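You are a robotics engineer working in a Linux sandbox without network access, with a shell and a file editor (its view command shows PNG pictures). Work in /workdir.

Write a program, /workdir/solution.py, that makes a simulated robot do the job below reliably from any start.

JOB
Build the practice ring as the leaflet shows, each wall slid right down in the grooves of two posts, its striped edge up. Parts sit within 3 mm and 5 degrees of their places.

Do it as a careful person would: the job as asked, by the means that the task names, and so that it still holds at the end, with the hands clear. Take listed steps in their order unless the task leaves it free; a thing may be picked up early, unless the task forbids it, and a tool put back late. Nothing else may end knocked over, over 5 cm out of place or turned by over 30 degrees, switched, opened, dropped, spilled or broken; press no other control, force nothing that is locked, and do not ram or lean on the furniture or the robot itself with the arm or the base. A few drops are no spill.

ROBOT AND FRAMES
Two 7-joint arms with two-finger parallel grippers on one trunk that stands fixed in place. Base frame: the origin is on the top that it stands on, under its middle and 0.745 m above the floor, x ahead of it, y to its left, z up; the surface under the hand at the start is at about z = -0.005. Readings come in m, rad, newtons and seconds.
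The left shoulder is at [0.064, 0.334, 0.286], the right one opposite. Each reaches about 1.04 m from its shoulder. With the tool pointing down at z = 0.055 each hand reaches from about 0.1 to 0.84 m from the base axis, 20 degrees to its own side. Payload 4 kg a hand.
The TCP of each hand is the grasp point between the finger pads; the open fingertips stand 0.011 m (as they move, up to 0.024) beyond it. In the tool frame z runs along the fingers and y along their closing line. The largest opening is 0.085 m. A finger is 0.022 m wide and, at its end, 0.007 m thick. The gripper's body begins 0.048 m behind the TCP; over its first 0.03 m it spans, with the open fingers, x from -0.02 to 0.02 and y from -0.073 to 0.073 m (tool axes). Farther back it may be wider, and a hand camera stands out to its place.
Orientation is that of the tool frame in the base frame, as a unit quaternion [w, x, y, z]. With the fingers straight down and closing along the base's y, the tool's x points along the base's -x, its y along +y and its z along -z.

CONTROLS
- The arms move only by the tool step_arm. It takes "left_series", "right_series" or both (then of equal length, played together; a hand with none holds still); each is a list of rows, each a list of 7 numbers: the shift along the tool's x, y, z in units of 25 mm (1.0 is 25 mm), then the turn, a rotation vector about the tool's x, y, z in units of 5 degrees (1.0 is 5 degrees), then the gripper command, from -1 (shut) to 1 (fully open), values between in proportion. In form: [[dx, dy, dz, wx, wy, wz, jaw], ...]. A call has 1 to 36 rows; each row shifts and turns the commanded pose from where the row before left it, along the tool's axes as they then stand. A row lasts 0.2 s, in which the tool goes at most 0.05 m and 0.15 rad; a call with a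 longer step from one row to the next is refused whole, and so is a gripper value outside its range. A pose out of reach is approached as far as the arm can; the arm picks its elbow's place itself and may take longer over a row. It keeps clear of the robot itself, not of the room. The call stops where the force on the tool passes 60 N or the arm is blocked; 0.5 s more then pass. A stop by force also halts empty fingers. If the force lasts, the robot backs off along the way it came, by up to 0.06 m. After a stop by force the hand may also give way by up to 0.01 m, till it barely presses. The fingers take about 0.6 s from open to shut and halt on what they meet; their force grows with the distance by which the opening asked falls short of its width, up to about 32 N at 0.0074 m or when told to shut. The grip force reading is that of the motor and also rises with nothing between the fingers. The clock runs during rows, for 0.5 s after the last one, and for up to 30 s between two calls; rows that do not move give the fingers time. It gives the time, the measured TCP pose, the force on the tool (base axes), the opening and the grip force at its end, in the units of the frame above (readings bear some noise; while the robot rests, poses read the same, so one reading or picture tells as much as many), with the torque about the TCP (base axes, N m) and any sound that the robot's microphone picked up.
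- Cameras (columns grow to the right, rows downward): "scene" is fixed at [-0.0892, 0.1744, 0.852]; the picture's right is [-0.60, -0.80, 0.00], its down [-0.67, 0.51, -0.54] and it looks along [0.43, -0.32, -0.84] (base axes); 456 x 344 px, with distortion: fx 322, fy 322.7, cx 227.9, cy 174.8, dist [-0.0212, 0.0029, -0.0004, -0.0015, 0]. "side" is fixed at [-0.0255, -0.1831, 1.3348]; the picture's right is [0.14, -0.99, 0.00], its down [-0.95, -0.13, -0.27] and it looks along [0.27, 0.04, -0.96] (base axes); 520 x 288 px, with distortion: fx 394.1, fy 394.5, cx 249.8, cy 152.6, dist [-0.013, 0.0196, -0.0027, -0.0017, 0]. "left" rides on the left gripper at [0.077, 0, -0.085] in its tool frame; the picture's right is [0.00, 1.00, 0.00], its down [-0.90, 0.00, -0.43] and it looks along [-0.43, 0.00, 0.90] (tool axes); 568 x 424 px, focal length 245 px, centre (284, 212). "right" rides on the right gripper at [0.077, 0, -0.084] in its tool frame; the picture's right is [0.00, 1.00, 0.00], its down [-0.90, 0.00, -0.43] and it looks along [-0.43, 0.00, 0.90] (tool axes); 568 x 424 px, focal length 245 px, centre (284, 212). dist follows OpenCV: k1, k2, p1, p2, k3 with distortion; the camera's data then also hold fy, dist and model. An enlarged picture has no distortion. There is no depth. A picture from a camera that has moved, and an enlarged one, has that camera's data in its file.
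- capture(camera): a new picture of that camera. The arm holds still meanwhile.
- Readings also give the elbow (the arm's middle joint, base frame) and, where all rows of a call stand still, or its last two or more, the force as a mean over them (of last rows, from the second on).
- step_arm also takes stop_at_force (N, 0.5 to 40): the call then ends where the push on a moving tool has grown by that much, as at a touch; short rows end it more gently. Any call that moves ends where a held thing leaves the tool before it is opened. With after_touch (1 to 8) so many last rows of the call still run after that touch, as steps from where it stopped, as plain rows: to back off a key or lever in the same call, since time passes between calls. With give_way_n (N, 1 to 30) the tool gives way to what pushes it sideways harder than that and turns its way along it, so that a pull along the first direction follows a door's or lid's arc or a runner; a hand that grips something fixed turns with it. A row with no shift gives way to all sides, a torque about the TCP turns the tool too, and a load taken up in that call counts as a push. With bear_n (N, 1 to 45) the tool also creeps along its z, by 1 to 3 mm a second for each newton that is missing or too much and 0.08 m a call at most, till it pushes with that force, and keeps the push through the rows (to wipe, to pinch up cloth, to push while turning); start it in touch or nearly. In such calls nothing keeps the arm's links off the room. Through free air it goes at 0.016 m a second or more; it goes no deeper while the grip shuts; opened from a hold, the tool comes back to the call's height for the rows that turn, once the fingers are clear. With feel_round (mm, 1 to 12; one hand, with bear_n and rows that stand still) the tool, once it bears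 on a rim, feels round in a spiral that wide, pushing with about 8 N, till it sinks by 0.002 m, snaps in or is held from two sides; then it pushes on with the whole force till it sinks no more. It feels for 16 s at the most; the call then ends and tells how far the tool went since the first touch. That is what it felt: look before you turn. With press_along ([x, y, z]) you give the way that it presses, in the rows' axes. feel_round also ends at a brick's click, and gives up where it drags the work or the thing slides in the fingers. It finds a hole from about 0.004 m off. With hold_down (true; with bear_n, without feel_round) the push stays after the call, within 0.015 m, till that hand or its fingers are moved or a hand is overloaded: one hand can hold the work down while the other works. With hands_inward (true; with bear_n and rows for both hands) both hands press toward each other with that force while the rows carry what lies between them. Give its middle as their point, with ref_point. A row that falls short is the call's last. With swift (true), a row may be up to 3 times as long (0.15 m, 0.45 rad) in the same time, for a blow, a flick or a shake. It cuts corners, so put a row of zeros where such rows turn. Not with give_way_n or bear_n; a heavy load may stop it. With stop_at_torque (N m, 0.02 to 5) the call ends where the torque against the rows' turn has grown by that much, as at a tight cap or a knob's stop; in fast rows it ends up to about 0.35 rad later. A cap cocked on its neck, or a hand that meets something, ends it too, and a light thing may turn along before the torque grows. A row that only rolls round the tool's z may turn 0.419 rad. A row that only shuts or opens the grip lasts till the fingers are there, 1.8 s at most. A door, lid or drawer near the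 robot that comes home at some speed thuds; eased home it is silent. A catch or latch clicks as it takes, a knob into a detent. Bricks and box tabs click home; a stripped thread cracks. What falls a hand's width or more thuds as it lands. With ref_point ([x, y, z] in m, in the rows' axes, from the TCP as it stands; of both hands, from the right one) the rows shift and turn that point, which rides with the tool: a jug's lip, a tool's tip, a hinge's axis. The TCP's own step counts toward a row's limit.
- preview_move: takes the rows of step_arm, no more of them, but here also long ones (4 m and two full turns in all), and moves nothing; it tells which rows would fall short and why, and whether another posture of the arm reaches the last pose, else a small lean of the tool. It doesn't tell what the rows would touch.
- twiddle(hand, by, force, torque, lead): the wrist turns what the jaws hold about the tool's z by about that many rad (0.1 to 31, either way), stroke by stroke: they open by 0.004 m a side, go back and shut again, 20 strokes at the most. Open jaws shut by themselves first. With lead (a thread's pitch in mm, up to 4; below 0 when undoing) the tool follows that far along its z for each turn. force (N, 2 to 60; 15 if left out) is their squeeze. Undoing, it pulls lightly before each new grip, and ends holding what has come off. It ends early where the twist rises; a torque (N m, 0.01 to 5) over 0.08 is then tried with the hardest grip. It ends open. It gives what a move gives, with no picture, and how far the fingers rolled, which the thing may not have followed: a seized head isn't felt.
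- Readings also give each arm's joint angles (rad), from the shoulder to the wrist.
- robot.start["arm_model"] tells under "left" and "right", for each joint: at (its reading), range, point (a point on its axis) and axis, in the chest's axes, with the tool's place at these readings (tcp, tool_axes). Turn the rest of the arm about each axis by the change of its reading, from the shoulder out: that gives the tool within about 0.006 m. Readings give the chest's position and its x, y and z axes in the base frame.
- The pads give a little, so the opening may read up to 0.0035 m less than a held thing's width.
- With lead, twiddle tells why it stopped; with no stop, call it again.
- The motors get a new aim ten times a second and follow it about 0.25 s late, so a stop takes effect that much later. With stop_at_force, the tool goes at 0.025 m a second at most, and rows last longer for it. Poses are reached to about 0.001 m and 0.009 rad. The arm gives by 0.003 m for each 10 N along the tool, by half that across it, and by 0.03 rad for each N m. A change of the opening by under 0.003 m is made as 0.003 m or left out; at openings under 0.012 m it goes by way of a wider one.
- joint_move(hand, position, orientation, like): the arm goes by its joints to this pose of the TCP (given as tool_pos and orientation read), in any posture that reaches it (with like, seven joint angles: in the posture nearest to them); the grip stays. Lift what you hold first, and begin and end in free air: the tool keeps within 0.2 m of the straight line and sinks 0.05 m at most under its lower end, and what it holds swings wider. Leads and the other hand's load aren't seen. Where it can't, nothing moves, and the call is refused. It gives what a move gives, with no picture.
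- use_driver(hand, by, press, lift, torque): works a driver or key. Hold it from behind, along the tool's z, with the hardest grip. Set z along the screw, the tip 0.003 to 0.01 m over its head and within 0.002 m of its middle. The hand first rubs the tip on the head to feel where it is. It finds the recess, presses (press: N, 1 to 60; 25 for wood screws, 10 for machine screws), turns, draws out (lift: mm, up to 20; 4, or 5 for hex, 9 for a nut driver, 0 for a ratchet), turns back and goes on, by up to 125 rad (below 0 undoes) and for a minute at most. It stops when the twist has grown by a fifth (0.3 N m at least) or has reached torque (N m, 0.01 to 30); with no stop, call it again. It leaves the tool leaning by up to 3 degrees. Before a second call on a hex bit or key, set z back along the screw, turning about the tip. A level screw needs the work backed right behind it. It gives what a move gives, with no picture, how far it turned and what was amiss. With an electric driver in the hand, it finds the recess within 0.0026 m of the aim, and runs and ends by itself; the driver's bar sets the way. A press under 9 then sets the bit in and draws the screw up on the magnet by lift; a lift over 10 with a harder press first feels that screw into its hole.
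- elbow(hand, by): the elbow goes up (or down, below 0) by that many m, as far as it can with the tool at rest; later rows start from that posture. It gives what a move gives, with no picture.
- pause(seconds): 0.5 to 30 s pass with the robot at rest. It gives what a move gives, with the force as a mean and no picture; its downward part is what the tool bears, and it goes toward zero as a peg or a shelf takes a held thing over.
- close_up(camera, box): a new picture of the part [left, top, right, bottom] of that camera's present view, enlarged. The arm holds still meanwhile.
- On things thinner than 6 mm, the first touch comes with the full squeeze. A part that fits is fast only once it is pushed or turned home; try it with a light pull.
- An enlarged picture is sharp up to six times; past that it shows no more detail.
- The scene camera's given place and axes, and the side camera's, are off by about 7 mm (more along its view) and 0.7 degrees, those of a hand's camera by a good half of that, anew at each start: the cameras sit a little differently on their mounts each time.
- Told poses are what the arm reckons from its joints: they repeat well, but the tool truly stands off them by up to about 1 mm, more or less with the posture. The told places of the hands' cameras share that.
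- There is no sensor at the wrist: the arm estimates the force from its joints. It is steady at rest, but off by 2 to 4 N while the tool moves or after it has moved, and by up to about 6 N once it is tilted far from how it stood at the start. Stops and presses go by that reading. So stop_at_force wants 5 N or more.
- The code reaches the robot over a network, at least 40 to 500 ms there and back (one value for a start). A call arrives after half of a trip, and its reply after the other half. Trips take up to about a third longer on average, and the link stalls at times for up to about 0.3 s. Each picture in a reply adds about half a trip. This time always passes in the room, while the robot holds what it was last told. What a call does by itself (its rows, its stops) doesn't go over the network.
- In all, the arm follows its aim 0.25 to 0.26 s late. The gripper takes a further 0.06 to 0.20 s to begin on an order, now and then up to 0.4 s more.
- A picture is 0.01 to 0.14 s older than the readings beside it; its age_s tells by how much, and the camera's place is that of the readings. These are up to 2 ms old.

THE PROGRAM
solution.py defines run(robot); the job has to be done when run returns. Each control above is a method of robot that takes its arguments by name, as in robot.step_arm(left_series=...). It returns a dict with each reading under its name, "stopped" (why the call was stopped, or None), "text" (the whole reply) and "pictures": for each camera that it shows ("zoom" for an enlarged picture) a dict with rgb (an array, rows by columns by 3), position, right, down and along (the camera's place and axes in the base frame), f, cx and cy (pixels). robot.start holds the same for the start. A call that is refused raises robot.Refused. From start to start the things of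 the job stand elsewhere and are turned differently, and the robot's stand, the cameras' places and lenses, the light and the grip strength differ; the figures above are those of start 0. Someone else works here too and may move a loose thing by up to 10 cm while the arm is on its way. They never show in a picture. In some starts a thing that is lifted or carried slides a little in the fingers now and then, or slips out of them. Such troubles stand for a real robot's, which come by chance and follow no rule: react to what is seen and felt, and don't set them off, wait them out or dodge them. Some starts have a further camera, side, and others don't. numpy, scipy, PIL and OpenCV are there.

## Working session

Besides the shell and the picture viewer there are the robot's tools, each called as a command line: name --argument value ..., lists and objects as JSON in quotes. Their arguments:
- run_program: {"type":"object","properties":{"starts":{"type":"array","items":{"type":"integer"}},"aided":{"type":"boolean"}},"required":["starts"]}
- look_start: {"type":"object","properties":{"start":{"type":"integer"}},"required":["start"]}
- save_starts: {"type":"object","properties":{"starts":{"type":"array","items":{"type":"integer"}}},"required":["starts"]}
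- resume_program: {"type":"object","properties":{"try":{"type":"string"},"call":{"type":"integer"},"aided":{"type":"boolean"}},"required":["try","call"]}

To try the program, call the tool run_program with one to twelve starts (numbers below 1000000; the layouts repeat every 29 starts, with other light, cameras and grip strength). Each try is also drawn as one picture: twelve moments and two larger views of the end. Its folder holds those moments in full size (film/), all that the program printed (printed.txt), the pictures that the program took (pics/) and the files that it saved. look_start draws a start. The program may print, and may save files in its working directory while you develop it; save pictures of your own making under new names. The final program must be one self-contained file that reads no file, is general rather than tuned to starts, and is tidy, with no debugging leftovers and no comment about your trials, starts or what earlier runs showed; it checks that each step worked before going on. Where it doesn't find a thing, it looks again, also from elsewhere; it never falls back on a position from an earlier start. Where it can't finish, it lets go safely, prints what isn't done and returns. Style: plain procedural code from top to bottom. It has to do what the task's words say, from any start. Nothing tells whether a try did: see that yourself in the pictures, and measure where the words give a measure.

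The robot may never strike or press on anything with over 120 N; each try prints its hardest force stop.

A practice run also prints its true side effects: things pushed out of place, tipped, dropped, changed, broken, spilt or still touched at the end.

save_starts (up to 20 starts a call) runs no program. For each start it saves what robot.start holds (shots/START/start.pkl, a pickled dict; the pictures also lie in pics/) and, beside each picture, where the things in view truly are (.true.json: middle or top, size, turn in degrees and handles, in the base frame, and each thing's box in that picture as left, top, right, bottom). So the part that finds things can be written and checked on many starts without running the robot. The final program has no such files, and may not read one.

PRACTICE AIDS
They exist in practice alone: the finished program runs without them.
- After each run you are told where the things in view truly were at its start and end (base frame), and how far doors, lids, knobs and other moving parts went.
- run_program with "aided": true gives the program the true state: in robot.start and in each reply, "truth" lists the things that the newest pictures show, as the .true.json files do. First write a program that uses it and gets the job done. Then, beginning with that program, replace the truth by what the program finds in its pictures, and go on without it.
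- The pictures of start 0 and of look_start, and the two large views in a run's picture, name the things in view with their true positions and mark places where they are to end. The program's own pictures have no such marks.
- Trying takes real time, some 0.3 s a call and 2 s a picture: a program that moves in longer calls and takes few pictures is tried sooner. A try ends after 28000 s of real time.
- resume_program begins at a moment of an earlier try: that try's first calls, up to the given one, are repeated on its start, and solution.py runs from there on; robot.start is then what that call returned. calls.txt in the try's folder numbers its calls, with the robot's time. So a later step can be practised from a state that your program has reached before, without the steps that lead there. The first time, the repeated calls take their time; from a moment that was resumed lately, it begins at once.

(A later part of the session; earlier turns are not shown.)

run_program --starts '[1015,1018,1024,1026,1028,1030,1032,1034,1037,1038,1040,1042]'

```text
start 1015: the program ran to its end; ended at 909 s after 510 calls; force stops 0; side effects: none; picture: runs/025_start1015/film.png
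truly, at the start (base frame, m): practice ring board middle [0.383, -0.1, 0.013], turned -73.0 degrees; corner post middle [0.14, 0.1, 0.03], turned -128.0 degrees; ring wall middle [0.463, -0.264, 0.033], turned 1.0 degrees; corner post middle [0.041, 0.093, 0.03], turned 53.0 degrees; ring wall middle [0.464, -0.3, 0.033], turned 1.0 degrees; corner post middle [0.218, 0.038, 0.03], turned -148.0 degrees; ring wall middle [0.465, -0.336, 0.033], turned 1.0 degrees; corner post middle [0.219, 0.125, 0.03], turned -2.0 degrees; ring wall middle [0.466, -0.372, 0.033], turned 1.0 degrees; pit lid middle [0.41, 0.17, 0.001], turned -20.0 degrees; small yellow tyre middle [0.348, 0.109, 0.0], turned 100.0 degrees; leaflet middle [0.617, -0.018, 0.125], turned -75.0 degrees; wall holder middle [0.464, -0.318, 0.006], turned -89.0 degrees
truly, at the end (base frame, m): practice ring board middle [0.384, -0.1, 0.013], turned -73.0 degrees; corner post middle [0.259, -0.032, 0.034], turned -73.0 degrees; ring wall middle [0.288, -0.128, 0.039], turned -73.0 degrees; corner post middle [0.451, 0.025, 0.034], turned -163.0 degrees; ring wall middle [0.479, -0.072, 0.039], turned 107.0 degrees; corner post middle [0.508, -0.167, 0.034], turned 107.0 degrees; ring wall middle [0.412, -0.195, 0.039], turned 16.0 degrees; corner post middle [0.316, -0.224, 0.034], turned 17.0 degrees; ring wall middle [0.354, -0.004, 0.039], turned 16.0 degrees; pit lid middle [0.436, -0.083, 0.005], turned -73.0 degrees; small yellow tyre middle [0.367, -0.043, 0.018], turned 28.0 degrees
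The ring is built.

start 1018: the program ran to its end; ended at 862 s after 534 calls; force stops 0; side effects: none; picture: runs/025_start1018/film.png
truly, at the start (base frame, m): practice ring board middle [0.288, -0.098, 0.015], turned -75.0 degrees; corner post middle [0.247, 0.077, 0.032], turned 103.0 degrees; ring wall middle [0.354, -0.291, 0.035], turned 24.0 degrees; corner post middle [0.135, 0.093, 0.032], turned -99.0 degrees; ring wall middle [0.369, -0.324, 0.035], turned 24.0 degrees; corner post middle [0.164, 0.043, 0.032], turned 173.0 degrees; ring wall middle [0.384, -0.356, 0.035], turned 24.0 degrees; corner post middle [0.059, 0.184, 0.032], turned 44.0 degrees; ring wall middle [0.399, -0.389, 0.035], turned 24.0 degrees; pit lid middle [0.307, 0.108, 0.003], turned -71.0 degrees; small yellow tyre middle [0.235, 0.196, 0.002], turned 4.0 degrees; leaflet middle [0.565, 0.022, 0.127], turned -77.0 degrees; wall holder middle [0.377, -0.34, 0.008], turned -66.0 degrees; steel thumb nut middle [0.296, 0.277, 0.002], turned 103.0 degrees; white gear middle [0.226, 0.291, 0.003], turned -77.0 degrees; steel thumb nut middle [0.283, 0.33, 0.002], turned 103.0 degrees
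truly, at the end (base frame, m): practice ring board middle [0.288, -0.098, 0.015], turned -75.0 degrees; corner post middle [0.218, -0.221, 0.036], turned 15.0 degrees; ring wall middle [0.385, -0.071, 0.041], turned -75.0 degrees; corner post middle [0.165, -0.028, 0.036], turned -75.0 degrees; ring wall middle [0.315, -0.194, 0.041], turned 16.0 degrees; corner post middle [0.411, -0.167, 0.036], turned 105.0 degrees; ring wall middle [0.261, -0.001, 0.041], turned 15.0 degrees; corner post middle [0.358, 0.025, 0.036], turned -164.0 degrees; ring wall middle [0.192, -0.124, 0.041], turned 105.0 degrees; pit lid middle [0.341, -0.083, 0.007], turned -165.0 degrees; small yellow tyre middle [0.273, -0.04, 0.02], turned -71.0 degrees
The ring is built.

start 1024: the program ran to its end; ended at 869 s after 469 calls; force stops 0; side effects: none; picture: runs/025_start1024/film.png
truly, at the start (base frame, m): practice ring board middle [0.338, 0.021, 0.013], turned -89.0 degrees; corner post middle [0.248, 0.22, 0.03], turned 170.0 degrees; ring wall middle [0.338, -0.191, 0.033], turned -14.0 degrees; corner post middle [0.094, 0.085, 0.03], turned -54.0 degrees; ring wall middle [0.33, -0.226, 0.033], turned -14.0 degrees; corner post middle [0.294, 0.229, 0.03], turned -139.0 degrees; ring wall middle [0.321, -0.261, 0.033], turned -14.0 degrees; corner post middle [0.236, 0.282, 0.03], turned 2.0 degrees; ring wall middle [0.312, -0.296, 0.033], turned -14.0 degrees; pit lid middle [0.422, 0.218, 0.001], turned -16.0 degrees; small yellow tyre middle [0.168, 0.142, 0.0], turned 30.0 degrees; leaflet middle [0.593, 0.002, 0.126], turned -87.0 degrees; wall holder middle [0.325, -0.243, 0.006], turned -104.0 degrees
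truly, at the end (base frame, m): practice ring board middle [0.338, 0.021, 0.013], turned -89.0 degrees; corner post middle [0.436, 0.124, 0.034], turned -179.0 degrees; ring wall middle [0.237, 0.019, 0.039], turned 91.0 degrees; corner post middle [0.44, -0.076, 0.034], turned 91.0 degrees; ring wall middle [0.34, -0.078, 0.039], turned 1.0 degrees; corner post middle [0.24, -0.08, 0.034], turned 2.0 degrees; ring wall middle [0.336, 0.122, 0.039], turned -179.0 degrees; corner post middle [0.236, 0.119, 0.034], turned -89.0 degrees; ring wall middle [0.438, 0.025, 0.039], turned -89.0 degrees; pit lid middle [0.393, 0.023, 0.005], turned -90.0 degrees; small yellow tyre middle [0.337, 0.082, 0.018], turned -59.0 degrees
The ring is built.

start 1026: the program ran to its end; ended at 901 s after 503 calls; force stops 0; side effects: none; picture: runs/025_start1026/film.png
truly, at the start (base frame, m): practice ring board middle [0.351, 0.078, 0.016], turned -86.0 degrees; corner post middle [0.099, 0.191, 0.033], turned -44.0 degrees; ring wall middle [0.255, -0.105, 0.036], turned -5.0 degrees; corner post middle [0.162, 0.363, 0.033], turned -80.0 degrees; ring wall middle [0.252, -0.141, 0.036], turned -5.0 degrees; corner post middle [0.174, 0.237, 0.033], turned -153.0 degrees; ring wall middle [0.249, -0.177, 0.036], turned -5.0 degrees; corner post middle [0.339, 0.273, 0.033], turned 20.0 degrees; ring wall middle [0.246, -0.213, 0.036], turned -5.0 degrees; pit lid middle [0.39, 0.321, 0.004], turned -95.0 degrees; small yellow tyre middle [0.182, -0.031, 0.003], turned 67.0 degrees; leaflet middle [0.604, 0.101, 0.128], turned -87.0 degrees; wall holder middle [0.251, -0.159, 0.009], turned -95.0 degrees; steel thumb nut middle [0.371, 0.446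, 0.003], turned 94.0 degrees
truly, at the end (base frame, m): practice ring board middle [0.351, 0.078, 0.016], turned -85.0 degrees; corner post middle [0.443, 0.185, 0.037], turned -175.0 degrees; ring wall middle [0.343, 0.178, 0.042], turned -176.0 degrees; corner post middle [0.458, -0.014, 0.037], turned 95.0 degrees; ring wall middle [0.359, -0.022, 0.042], turned 5.0 degrees; corner post middle [0.243, 0.17, 0.037], turned -85.0 degrees; ring wall middle [0.451, 0.086, 0.042], turned -86.0 degrees; corner post middle [0.259, -0.03, 0.037], turned 5.0 degrees; ring wall middle [0.252, 0.07, 0.042], turned 94.0 degrees; pit lid middle [0.406, 0.082, 0.008], turned -85.0 degrees; small yellow tyre middle [0.347, 0.138, 0.021], turned -17.0 degrees
The ring is built.

start 1028: the program ran to its end; ended at 1433 s after 819 calls; force stops 0; side effects: none; picture: runs/025_start1028/film.png
truly, at the start (base frame, m): practice ring board middle [0.335, -0.132, 0.014], turned -106.0 degrees; corner post middle [0.162, 0.05, 0.031], turned -127.0 degrees; ring wall middle [0.281, -0.348, 0.034], turned 17.0 degrees; corner post middle [0.372, 0.2, 0.031], turned -146.0 degrees; ring wall middle [0.291, -0.382, 0.034], turned 17.0 degrees; corner post middle [0.197, 0.009, 0.031], turned -94.0 degrees; ring wall middle [0.302, -0.416, 0.034], turned 17.0 degrees; corner post middle [0.293, 0.154, 0.031], turned -58.0 degrees; ring wall middle [0.313, -0.451, 0.034], turned 17.0 degrees; pit lid middle [0.408, 0.098, 0.002], turned -157.0 degrees; small yellow tyre middle [0.495, 0.109, 0.001], turned 163.0 degrees; leaflet middle [0.591, -0.197, 0.126], turned -103.0 degrees; wall holder middle [0.297, -0.399, 0.007], turned -73.0 degrees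; steel thumb nut middle [0.456, 0.214, 0.001], turned 78.0 degrees; white gear middle [0.399, 0.257, 0.002], turned -102.0 degrees; steel thumb nut middle [0.468, 0.267, 0.001], turned 78.0 degrees
truly, at the end (base frame, m): practice ring board middle [0.335, -0.132, 0.014], turned -106.0 degrees; corner post middle [0.404, -0.256, 0.035], turned 74.0 degrees; ring wall middle [0.432, -0.16, 0.04], turned 74.0 degrees; corner post middle [0.266, -0.009, 0.035], turned -106.0 degrees; ring wall middle [0.362, -0.036, 0.04], turned 164.0 degrees; corner post middle [0.212, -0.2, 0.035], turned -16.0 degrees; ring wall middle [0.239, -0.105, 0.04], turned 74.0 degrees; corner post middle [0.459, -0.063, 0.035], turned 163.0 degrees; ring wall middle [0.308, -0.228, 0.04], turned -16.0 degrees; pit lid middle [0.388, -0.146, 0.006], turned 74.0 degrees; small yellow tyre middle [0.352, -0.074, 0.019], turned 148.0 degrees
The wall didn't go home and has to be gripped anew.
The wall didn't go home and has to be gripped anew.
The wall didn't go home and has to be gripped anew.
The wall didn't go home and has to be gripped anew.
The wall slipped out of the fingers and has to be found again.
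The ring is built.

start 1030: the program ran to its end; ended at 966 s after 548 calls; force stops 0; side effects: none; picture: runs/025_start1030/film.png
truly, at the start (base frame, m): practice ring board middle [0.322, 0.021, 0.016], turned -92.0 degrees; corner post middle [0.139, 0.192, 0.033], turned 135.0 degrees; ring wall middle [0.29, -0.192, 0.036], turned 29.0 degrees; corner post middle [0.076, 0.184, 0.033], turned 5.0 degrees; ring wall middle [0.307, -0.224, 0.036], turned 29.0 degrees; corner post middle [0.148, 0.129, 0.033], turned 155.0 degrees; ring wall middle [0.325, -0.256, 0.036], turned 29.0 degrees; corner post middle [0.204, 0.259, 0.033], turned 44.0 degrees; ring wall middle [0.342, -0.287, 0.036], turned 29.0 degrees; pit lid middle [0.425, 0.208, 0.004], turned 161.0 degrees; small yellow tyre middle [0.29, 0.204, 0.003], turned 32.0 degrees; leaflet middle [0.574, 0.019, 0.129], turned -94.0 degrees; wall holder middle [0.316, -0.24, 0.009], turned -61.0 degrees
truly, at the end (base frame, m): practice ring board middle [0.322, 0.021, 0.016], turned -91.0 degrees; corner post middle [0.22, -0.077, 0.037], turned -2.0 degrees; ring wall middle [0.325, 0.121, 0.042], turned -1.0 degrees; corner post middle [0.425, 0.119, 0.037], turned 179.0 degrees; ring wall middle [0.422, 0.018, 0.042], turned -92.0 degrees; corner post middle [0.419, -0.082, 0.037], turned 90.0 degrees; ring wall middle [0.223, 0.024, 0.042], turned 89.0 degrees; corner post middle [0.225, 0.123, 0.037], turned -91.0 degrees; ring wall middle [0.32, -0.079, 0.042], turned 179.0 degrees; pit lid middle [0.377, 0.02, 0.008], turned -91.0 degrees; small yellow tyre middle [0.324, 0.081, 0.021], turned -61.0 degrees
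The ring is built.

start 1032: the program ran to its end; ended at 896 s after 532 calls; force stops 0; side effects: none; picture: runs/025_start1032/film.png
truly, at the start (base frame, m): practice ring board middle [0.353, -0.007, 0.011], turned -99.0 degrees; corner post middle [0.298, 0.204, 0.028], turned 14.0 degrees; ring wall middle [0.205, -0.195, 0.031], turned 15.0 degrees; corner post middle [0.255, 0.278, 0.028], turned 139.0 degrees; ring wall middle [0.214, -0.23, 0.031], turned 15.0 degrees; corner post middle [0.382, 0.159, 0.028], turned -173.0 degrees; ring wall middle [0.224, -0.264, 0.031], turned 15.0 degrees; corner post middle [0.335, 0.29, 0.028], turned 166.0 degrees; ring wall middle [0.233, -0.299, 0.031], turned 15.0 degrees; pit lid middle [0.453, 0.161, -0.001], turned -91.0 degrees; small yellow tyre middle [0.245, 0.222, -0.002], turned -25.0 degrees; leaflet middle [0.611, -0.037, 0.124], turned -101.0 degrees; wall holder middle [0.219, -0.247, 0.004], turned -75.0 degrees
truly, at the end (base frame, m): practice ring board middle [0.353, -0.007, 0.011], turned -99.0 degrees; corner post middle [0.468, 0.076, 0.032], turned 171.0 degrees; ring wall middle [0.254, 0.009, 0.037], turned -99.0 degrees; corner post middle [0.239, -0.09, 0.032], turned -10.0 degrees; ring wall middle [0.368, 0.092, 0.037], turned -9.0 degrees; corner post middle [0.27, 0.108, 0.032], turned -99.0 degrees; ring wall middle [0.453, -0.023, 0.037], turned 81.0 degrees; corner post middle [0.437, -0.121, 0.032], turned 81.0 degrees; ring wall middle [0.339, -0.106, 0.037], turned 171.0 degrees; pit lid middle [0.408, -0.015, 0.003], turned 171.0 degrees; small yellow tyre middle [0.363, 0.053, 0.016], turned -34.0 degrees
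The ring is built.

start 1034: the program ran to its end; ended at 861 s after 480 calls; force stops 0; side effects: none; picture: runs/025_start1034/film.png
truly, at the start (base frame, m): practice ring board middle [0.311, 0.025, 0.014], turned 4.0 degrees; corner post middle [0.24, 0.196, 0.031], turned 110.0 degrees; ring wall middle [0.299, -0.203, 0.034], turned 21.0 degrees; corner post middle [0.132, 0.201, 0.031], turned 21.0 degrees; ring wall middle [0.312, -0.237, 0.034], turned 21.0 degrees; corner post middle [0.277, 0.222, 0.031], turned -123.0 degrees; ring wall middle [0.325, -0.27, 0.034], turned 21.0 degrees; corner post middle [0.217, 0.294, 0.031], turned 4.0 degrees; ring wall middle [0.338, -0.304, 0.034], turned 21.0 degrees; pit lid middle [0.354, 0.241, 0.002], turned 99.0 degrees; small yellow tyre middle [0.326, 0.311, 0.001], turned -86.0 degrees; leaflet middle [0.591, 0.087, 0.127], turned -80.0 degrees; wall holder middle [0.319, -0.253, 0.007], turned -69.0 degrees
truly, at the end (base frame, m): practice ring board middle [0.311, 0.025, 0.014], turned 4.0 degrees; corner post middle [0.217, -0.081, 0.035], turned 4.0 degrees; ring wall middle [0.211, 0.019, 0.04], turned 93.0 degrees; corner post middle [0.205, 0.119, 0.035], turned -86.0 degrees; ring wall middle [0.411, 0.032, 0.04], turned -86.0 degrees; corner post middle [0.417, -0.068, 0.035], turned 93.0 degrees; ring wall middle [0.305, 0.126, 0.04], turned -176.0 degrees; corner post middle [0.404, 0.132, 0.035], turned -176.0 degrees; ring wall middle [0.317, -0.074, 0.04], turned 4.0 degrees; pit lid middle [0.308, 0.08, 0.006], turned 94.0 degrees; small yellow tyre middle [0.251, 0.021, 0.019], turned -22.0 degrees
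The ring is built.

start 1037: the program ran to its end; ended at 948 s after 544 calls; force stops 0; side effects: none; picture: runs/025_start1037/film.png
truly, at the start (base frame, m): practice ring board middle [0.246, -0.044, 0.014], turned -11.0 degrees; corner post middle [0.1, 0.189, 0.031], turned 91.0 degrees; ring wall middle [0.254, -0.244, 0.034], turned -7.0 degrees; corner post middle [0.286, 0.205, 0.031], turned -76.0 degrees; ring wall middle [0.25, -0.279, 0.034], turned -7.0 degrees; corner post middle [0.3, 0.157, 0.031], turned 150.0 degrees; ring wall middle [0.245, -0.315, 0.034], turned -7.0 degrees; corner post middle [0.423, 0.222, 0.031], turned -67.0 degrees; ring wall middle [0.241, -0.351, 0.034], turned -7.0 degrees; pit lid middle [0.411, 0.139, 0.002], turned -90.0 degrees; small yellow tyre middle [0.194, 0.204, 0.001], turned -87.0 degrees; leaflet middle [0.531, -0.062, 0.126], turned -98.0 degrees; wall holder middle [0.248, -0.297, 0.007], turned -97.0 degrees; steel thumb nut middle [0.409, 0.298, 0.001], turned 78.0 degrees
truly, at the end (base frame, m): practice ring board middle [0.246, -0.044, 0.014], turned -11.0 degrees; corner post middle [0.325, -0.161, 0.035], turned 78.0 degrees; ring wall middle [0.265, 0.055, 0.04], turned -12.0 degrees; corner post middle [0.168, 0.074, 0.035], turned -101.0 degrees; ring wall middle [0.226, -0.141, 0.04], turned 169.0 degrees; corner post middle [0.364, 0.035, 0.035], turned 169.0 degrees; ring wall middle [0.345, -0.063, 0.04], turned -101.0 degrees; corner post middle [0.129, -0.122, 0.035], turned -11.0 degrees; ring wall middle [0.148, -0.023, 0.04], turned 79.0 degrees; pit lid middle [0.257, 0.011, 0.006], turned 79.0 degrees; small yellow tyre middle [0.187, -0.031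, 0.019], turned 22.0 degrees
The ring is built.

start 1038: the program ran to its end; ended at 866 s after 489 calls; force stops 0; side effects: none; picture: runs/025_start1038/film.png
truly, at the start (base frame, m): practice ring board middle [0.367, 0.034, 0.011], turned -100.0 degrees; corner post middle [0.177, 0.096, 0.028], turned -74.0 degrees; ring wall middle [0.243, -0.172, 0.031], turned 8.0 degrees; corner post middle [0.191, 0.196, 0.028], turned -79.0 degrees; ring wall middle [0.248, -0.207, 0.031], turned 8.0 degrees; corner post middle [0.359, 0.236, 0.028], turned 26.0 degrees; ring wall middle [0.253, -0.243, 0.031], turned 8.0 degrees; corner post middle [0.239, 0.287, 0.028], turned 170.0 degrees; ring wall middle [0.257, -0.279, 0.031], turned 8.0 degrees; pit lid middle [0.442, 0.222, -0.001], turned 10.0 degrees; small yellow tyre middle [0.53, 0.251, -0.002], turned 9.0 degrees; leaflet middle [0.629, -0.021, 0.123], turned -98.0 degrees; wall holder middle [0.25, -0.225, 0.004], turned -82.0 degrees; steel thumb nut middle [0.48, 0.373, -0.002], turned 81.0 degrees
truly, at the end (base frame, m): practice ring board middle [0.368, 0.034, 0.011], turned -100.0 degrees; corner post middle [0.485, 0.115, 0.032], turned 170.0 degrees; ring wall middle [0.387, 0.132, 0.037], turned 170.0 degrees; corner post middle [0.449, -0.083, 0.032], turned 81.0 degrees; ring wall middle [0.467, 0.015, 0.037], turned -100.0 degrees; corner post middle [0.288, 0.15, 0.032], turned -100.0 degrees; ring wall middle [0.35, -0.065, 0.037], turned -11.0 degrees; corner post middle [0.252, -0.047, 0.032], turned -10.0 degrees; ring wall middle [0.27, 0.052, 0.037], turned 80.0 degrees; pit lid middle [0.422, 0.023, 0.003], turned -100.0 degrees; small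 yellow tyre middle [0.379, 0.093, 0.016], turned -91.0 degrees
The ring is built.

start 1040: the program ran to its end; ended at 1247 s after 574 calls; force stops 0; side effects: none; picture: runs/025_start1040/film.png
truly, at the start (base frame, m): practice ring board middle [0.295, -0.052, 0.018], turned -95.0 degrees; corner post middle [0.084, 0.006, 0.035], turned 1.0 degrees; ring wall middle [0.204, -0.256, 0.038], turned 8.0 degrees; corner post middle [0.336, 0.225, 0.035], turned -79.0 degrees; ring wall middle [0.209, -0.292, 0.038], turned 8.0 degrees; corner post middle [0.275, 0.108, 0.035], turned -164.0 degrees; ring wall middle [0.215, -0.328, 0.038], turned 8.0 degrees; corner post middle [0.188, 0.134, 0.035], turned -29.0 degrees; ring wall middle [0.22, -0.363, 0.038], turned 8.0 degrees; pit lid middle [0.387, 0.142, 0.006], turned -98.0 degrees; small yellow tyre middle [0.311, 0.158, 0.005], turned 57.0 degrees; leaflet middle [0.535, -0.119, 0.13], turned -95.0 degrees; wall holder middle [0.212, -0.31, 0.011], turned -82.0 degrees; steel thumb nut middle [0.384, 0.295, 0.005], turned 86.0 degrees
truly, at the end (base frame, m): practice ring board middle [0.295, -0.052, 0.018], turned -95.0 degrees; corner post middle [0.404, 0.038, 0.039], turned 175.0 degrees; ring wall middle [0.287, -0.152, 0.044], turned 175.0 degrees; corner post middle [0.386, -0.161, 0.039], turned 85.0 degrees; ring wall middle [0.305, 0.047, 0.044], turned 175.0 degrees; corner post middle [0.187, -0.143, 0.039], turned -5.0 degrees; ring wall middle [0.196, -0.043, 0.044], turned -95.0 degrees; corner post middle [0.205, 0.057, 0.039], turned -95.0 degrees; ring wall middle [0.396, -0.062, 0.044], turned -95.0 degrees; pit lid middle [0.35, -0.057,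 0.01], turned 175.0 degrees; small yellow tyre middle [0.301, 0.008, 0.023], turned -38.0 degrees
The ring is built.

start 1042: the program ran to its end; ended at 865 s after 503 calls; force stops 0; side effects: none; picture: runs/025_start1042/film.png
truly, at the start (base frame, m): practice ring board middle [0.308, 0.041, 0.018], turned -91.0 degrees; corner post middle [0.137, 0.129, 0.035], turned 8.0 degrees; ring wall middle [0.321, -0.167, 0.038], turned 18.0 degrees; corner post middle [0.062, 0.247, 0.035], turned 16.0 degrees; ring wall middle [0.332, -0.201, 0.038], turned 18.0 degrees; corner post middle [0.212, 0.227, 0.035], turned 21.0 degrees; ring wall middle [0.344, -0.235, 0.038], turned 18.0 degrees; corner post middle [0.273, 0.236, 0.035], turned 140.0 degrees; ring wall middle [0.355, -0.269, 0.038], turned 18.0 degrees; pit lid middle [0.365, 0.233, 0.006], turned -8.0 degrees; small yellow tyre middle [0.342, 0.316, 0.005], turned -80.0 degrees; leaflet middle [0.568, 0.027, 0.131], turned -89.0 degrees; wall holder middle [0.338, -0.218, 0.011], turned -72.0 degrees
truly, at the end (base frame, m): practice ring board middle [0.308, 0.04, 0.018], turned -91.0 degrees; corner post middle [0.41, 0.139, 0.039], turned 179.0 degrees; ring wall middle [0.307, -0.06, 0.044], turned 179.0 degrees; corner post middle [0.21, 0.142, 0.039], turned -90.0 degrees; ring wall middle [0.209, 0.041, 0.044], turned 89.0 degrees; corner post middle [0.207, -0.058, 0.039], turned -1.0 degrees; ring wall middle [0.31, 0.141, 0.044], turned 179.0 degrees; corner post middle [0.407, -0.061, 0.039], turned 89.0 degrees; ring wall middle [0.409, 0.04, 0.044], turned -91.0 degrees; pit lid middle [0.363, 0.04, 0.01], turned -91.0 degrees; small yellow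 tyre middle [0.31, 0.1, 0.023], turned 70.0 degrees
The ring is built.
```

```bash
cd /workdir && python3 rs.py 025 10 | cut -c1-130
```

```text
== 1015 The ring is built. | plans 10 calls 505
== 1018 The ring is built. | plans 11 calls 529
   190 sight tyre 0.000 [0 0 0 0 0 0]
== 1024 The ring is built. | plans 10 calls 465
   173 held 1.000 [0.07 -0.01 -2.81 -0.03 0.25 0.04]
   251 held 0.830 [0.48 -0.02 -2.15 -0.11 0.61 0.03]
== 1026 The ring is built. | plans 10 calls 498
== 1028 ipped out of the fingers and has to be found again.
The ring is built. | plans 15 calls 814
   338 held 0.900 [-0.02 -0.28 -2.81 0.3 0.06 0.01]
   514 sight wall 0.350 [-1.1 0.05 0.04 0.04 0.06 0.08]
   543 sight wall 0.425 [0.1 0.04 -0.22 0.04 0.07 0.05]
   584 sight wall 0.450 [0.52 0.02 -0.18 0.02 0.03 0.1]
   623 sight wall 0.275 [-1.13 0.06 0.27 0.01 0.02 0.05]
   665 sight wall 0.275 [-1.54 -0.11 0.11 0.04 0.06 0.08]
   666 LOST wall [0.281 -0.348 0.125]
== 1030 The ring is built. | plans 11 calls 544
   202 sight tyre 0.000 [0 0 0 0 -0 -0]
   318 held 0.880 [0.29 0.08 -2.76 -0.24 0.45 -0]
   384 held 0.890 [0.12 0.01 -2.49 -0.01 0.1 0.04]
== 1032 The ring is built. | plans 10 calls 528
== 1034 The ring is built. | plans 10 calls 476
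== 1037 The ring is built. | plans 10 calls 536
== 1038 The ring is built. | plans 10 calls 485
   318 held 0.870 [-0.02 -0.62 -1.55 0.1 0.25 0.07]
== 1040 The ring is built. | plans 11 calls 570
   330 PLAN post None right 9.997 [83.83 6.6 35.69 0.01 -0.04 1.11] [16 -0 21 -164 0 73]
== 1042 The ring is built. | plans 10 calls 499
```

```bash
cd /workdir && ls && ls runs | tail -15 && wc -l src/* && cat build.sh
```

```text
D1.pkl
base.py
build.sh
cal9.pkl
collect1.py
dev.py
e1.py
e2.py
e3.py
e4.py
e5.py
e6.py
ed.py
h1.py
h2.py
h3.py
h4.py
kin.py
lay.py
lib.py
m.py
m.sh
m1.py
m2.py
m3.py
mont.py
pics
pm.py
res.sh
rs.py
runs
shots
sol_v1.py
solution.py
src
src_v1
src_v2
src_v3
start0
summ.py
summ.txt
t1.py
t10.py
t11.py
t12.py
t13.py
t14.py
t15.py
t16.py
t17.py
t18.py
t19.py
t2.py
t20.py
t21.py
t22.py
t23.py
t24.py
t25.py
t26.py
t27.py
t28.py
t3.py
t4.py
t5.py
t6.py
t7.py
t8.py
t9.py
v
walls.pkl
022_start99
023_start99
024_start99
025_start1015
025_start1018
025_start1024
025_start1026
025_start1028
025_start1030
025_start1032
025_start1034
025_start1037
025_start1038
025_start1040
025_start1042
    57 src/00_head.py
    48 src/05_dbg.py
    49 src/10_geom.py
   149 src/20_motion.py
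   183 src/30_vision.py
    99 src/40_board.py
   303 src/50_find.py
   129 src/55_measure.py
   353 src/60_plan.py
   245 src/70_look.py
   323 src/80_handle.py
    95 src/90_run.py
  2033 total
#!/bin/bash
# build.sh [final]: joins src/ into solution.py
cd /workdir
python3 - "$@" <<'P'
import glob,sys,re
parts=[open(f).read().strip('\n') for f in sorted(glob.glob('src/*.py'))]
t='\n\n\n'.join(parts)+'\n'
if 'final' in sys.argv:
    t=re.sub(r'#DBG<.*?#DBG>\n','',t,flags=re.S)
    t=''.join(l for l in t.splitlines(True) if '#DBG' not in l)
    t=re.sub(r'\n{4,}','\n\n\n',t)
open('lib.py' if 'lib' in sys.argv else 'solution.py','w').write(t)
P
```

```bash
cd /workdir && cat runs/025_start1028/printed.txt | tail -30; wc -l runs/025_start1028/log.txt; python3 rs.py 025 60 | tail -80
```

```text
The wall didn't go home and has to be gripped anew.
The wall didn't go home and has to be gripped anew.
The wall didn't go home and has to be gripped anew.
The wall didn't go home and has to be gripped anew.
The wall slipped out of the fingers and has to be found again.
The ring is built.
261 runs/025_start1028/log.txt
== 1015 The ring is built. | plans 10 calls 505
== 1018 The ring is built. | plans 11 calls 529
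   190 sight tyre 0.000 [0 0 0 0 0 0]
== 1024 The ring is built. | plans 10 calls 465
   173 held 1.000 [0.07 -0.01 -2.81 -0.03 0.25 0.04]
   251 held 0.830 [0.48 -0.02 -2.15 -0.11 0.61 0.03]
== 1026 The ring is built. | plans 10 calls 498
== 1028 ipped out of the fingers and has to be found again.
The ring is built. | plans 15 calls 814
   338 held 0.900 [-0.02 -0.28 -2.81 0.3 0.06 0.01]
   514 sight wall 0.350 [-1.1 0.05 0.04 0.04 0.06 0.08]
   543 sight wall 0.425 [0.1 0.04 -0.22 0.04 0.07 0.05]
   584 sight wall 0.450 [0.52 0.02 -0.18 0.02 0.03 0.1]
   623 sight wall 0.275 [-1.13 0.06 0.27 0.01 0.02 0.05]
   665 sight wall 0.275 [-1.54 -0.11 0.11 0.04 0.06 0.08]
   666 LOST wall [0.281 -0.348 0.125]
== 1030 The ring is built. | plans 11 calls 544
   202 sight tyre 0.000 [0 0 0 0 -0 -0]
   318 held 0.880 [0.29 0.08 -2.76 -0.24 0.45 -0]
   384 held 0.890 [0.12 0.01 -2.49 -0.01 0.1 0.04]
== 1032 The ring is built. | plans 10 calls 528
== 1034 The ring is built. | plans 10 calls 476
== 1037 The ring is built. | plans 10 calls 536
== 1038 The ring is built. | plans 10 calls 485
   318 held 0.870 [-0.02 -0.62 -1.55 0.1 0.25 0.07]
== 1040 The ring is built. | plans 11 calls 570
   330 PLAN post None right 9.997 [83.83 6.6 35.69 0.01 -0.04 1.11] [16 -0 21 -164 0 73]
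== 1042 The ring is built. | plans 10 calls 499
```

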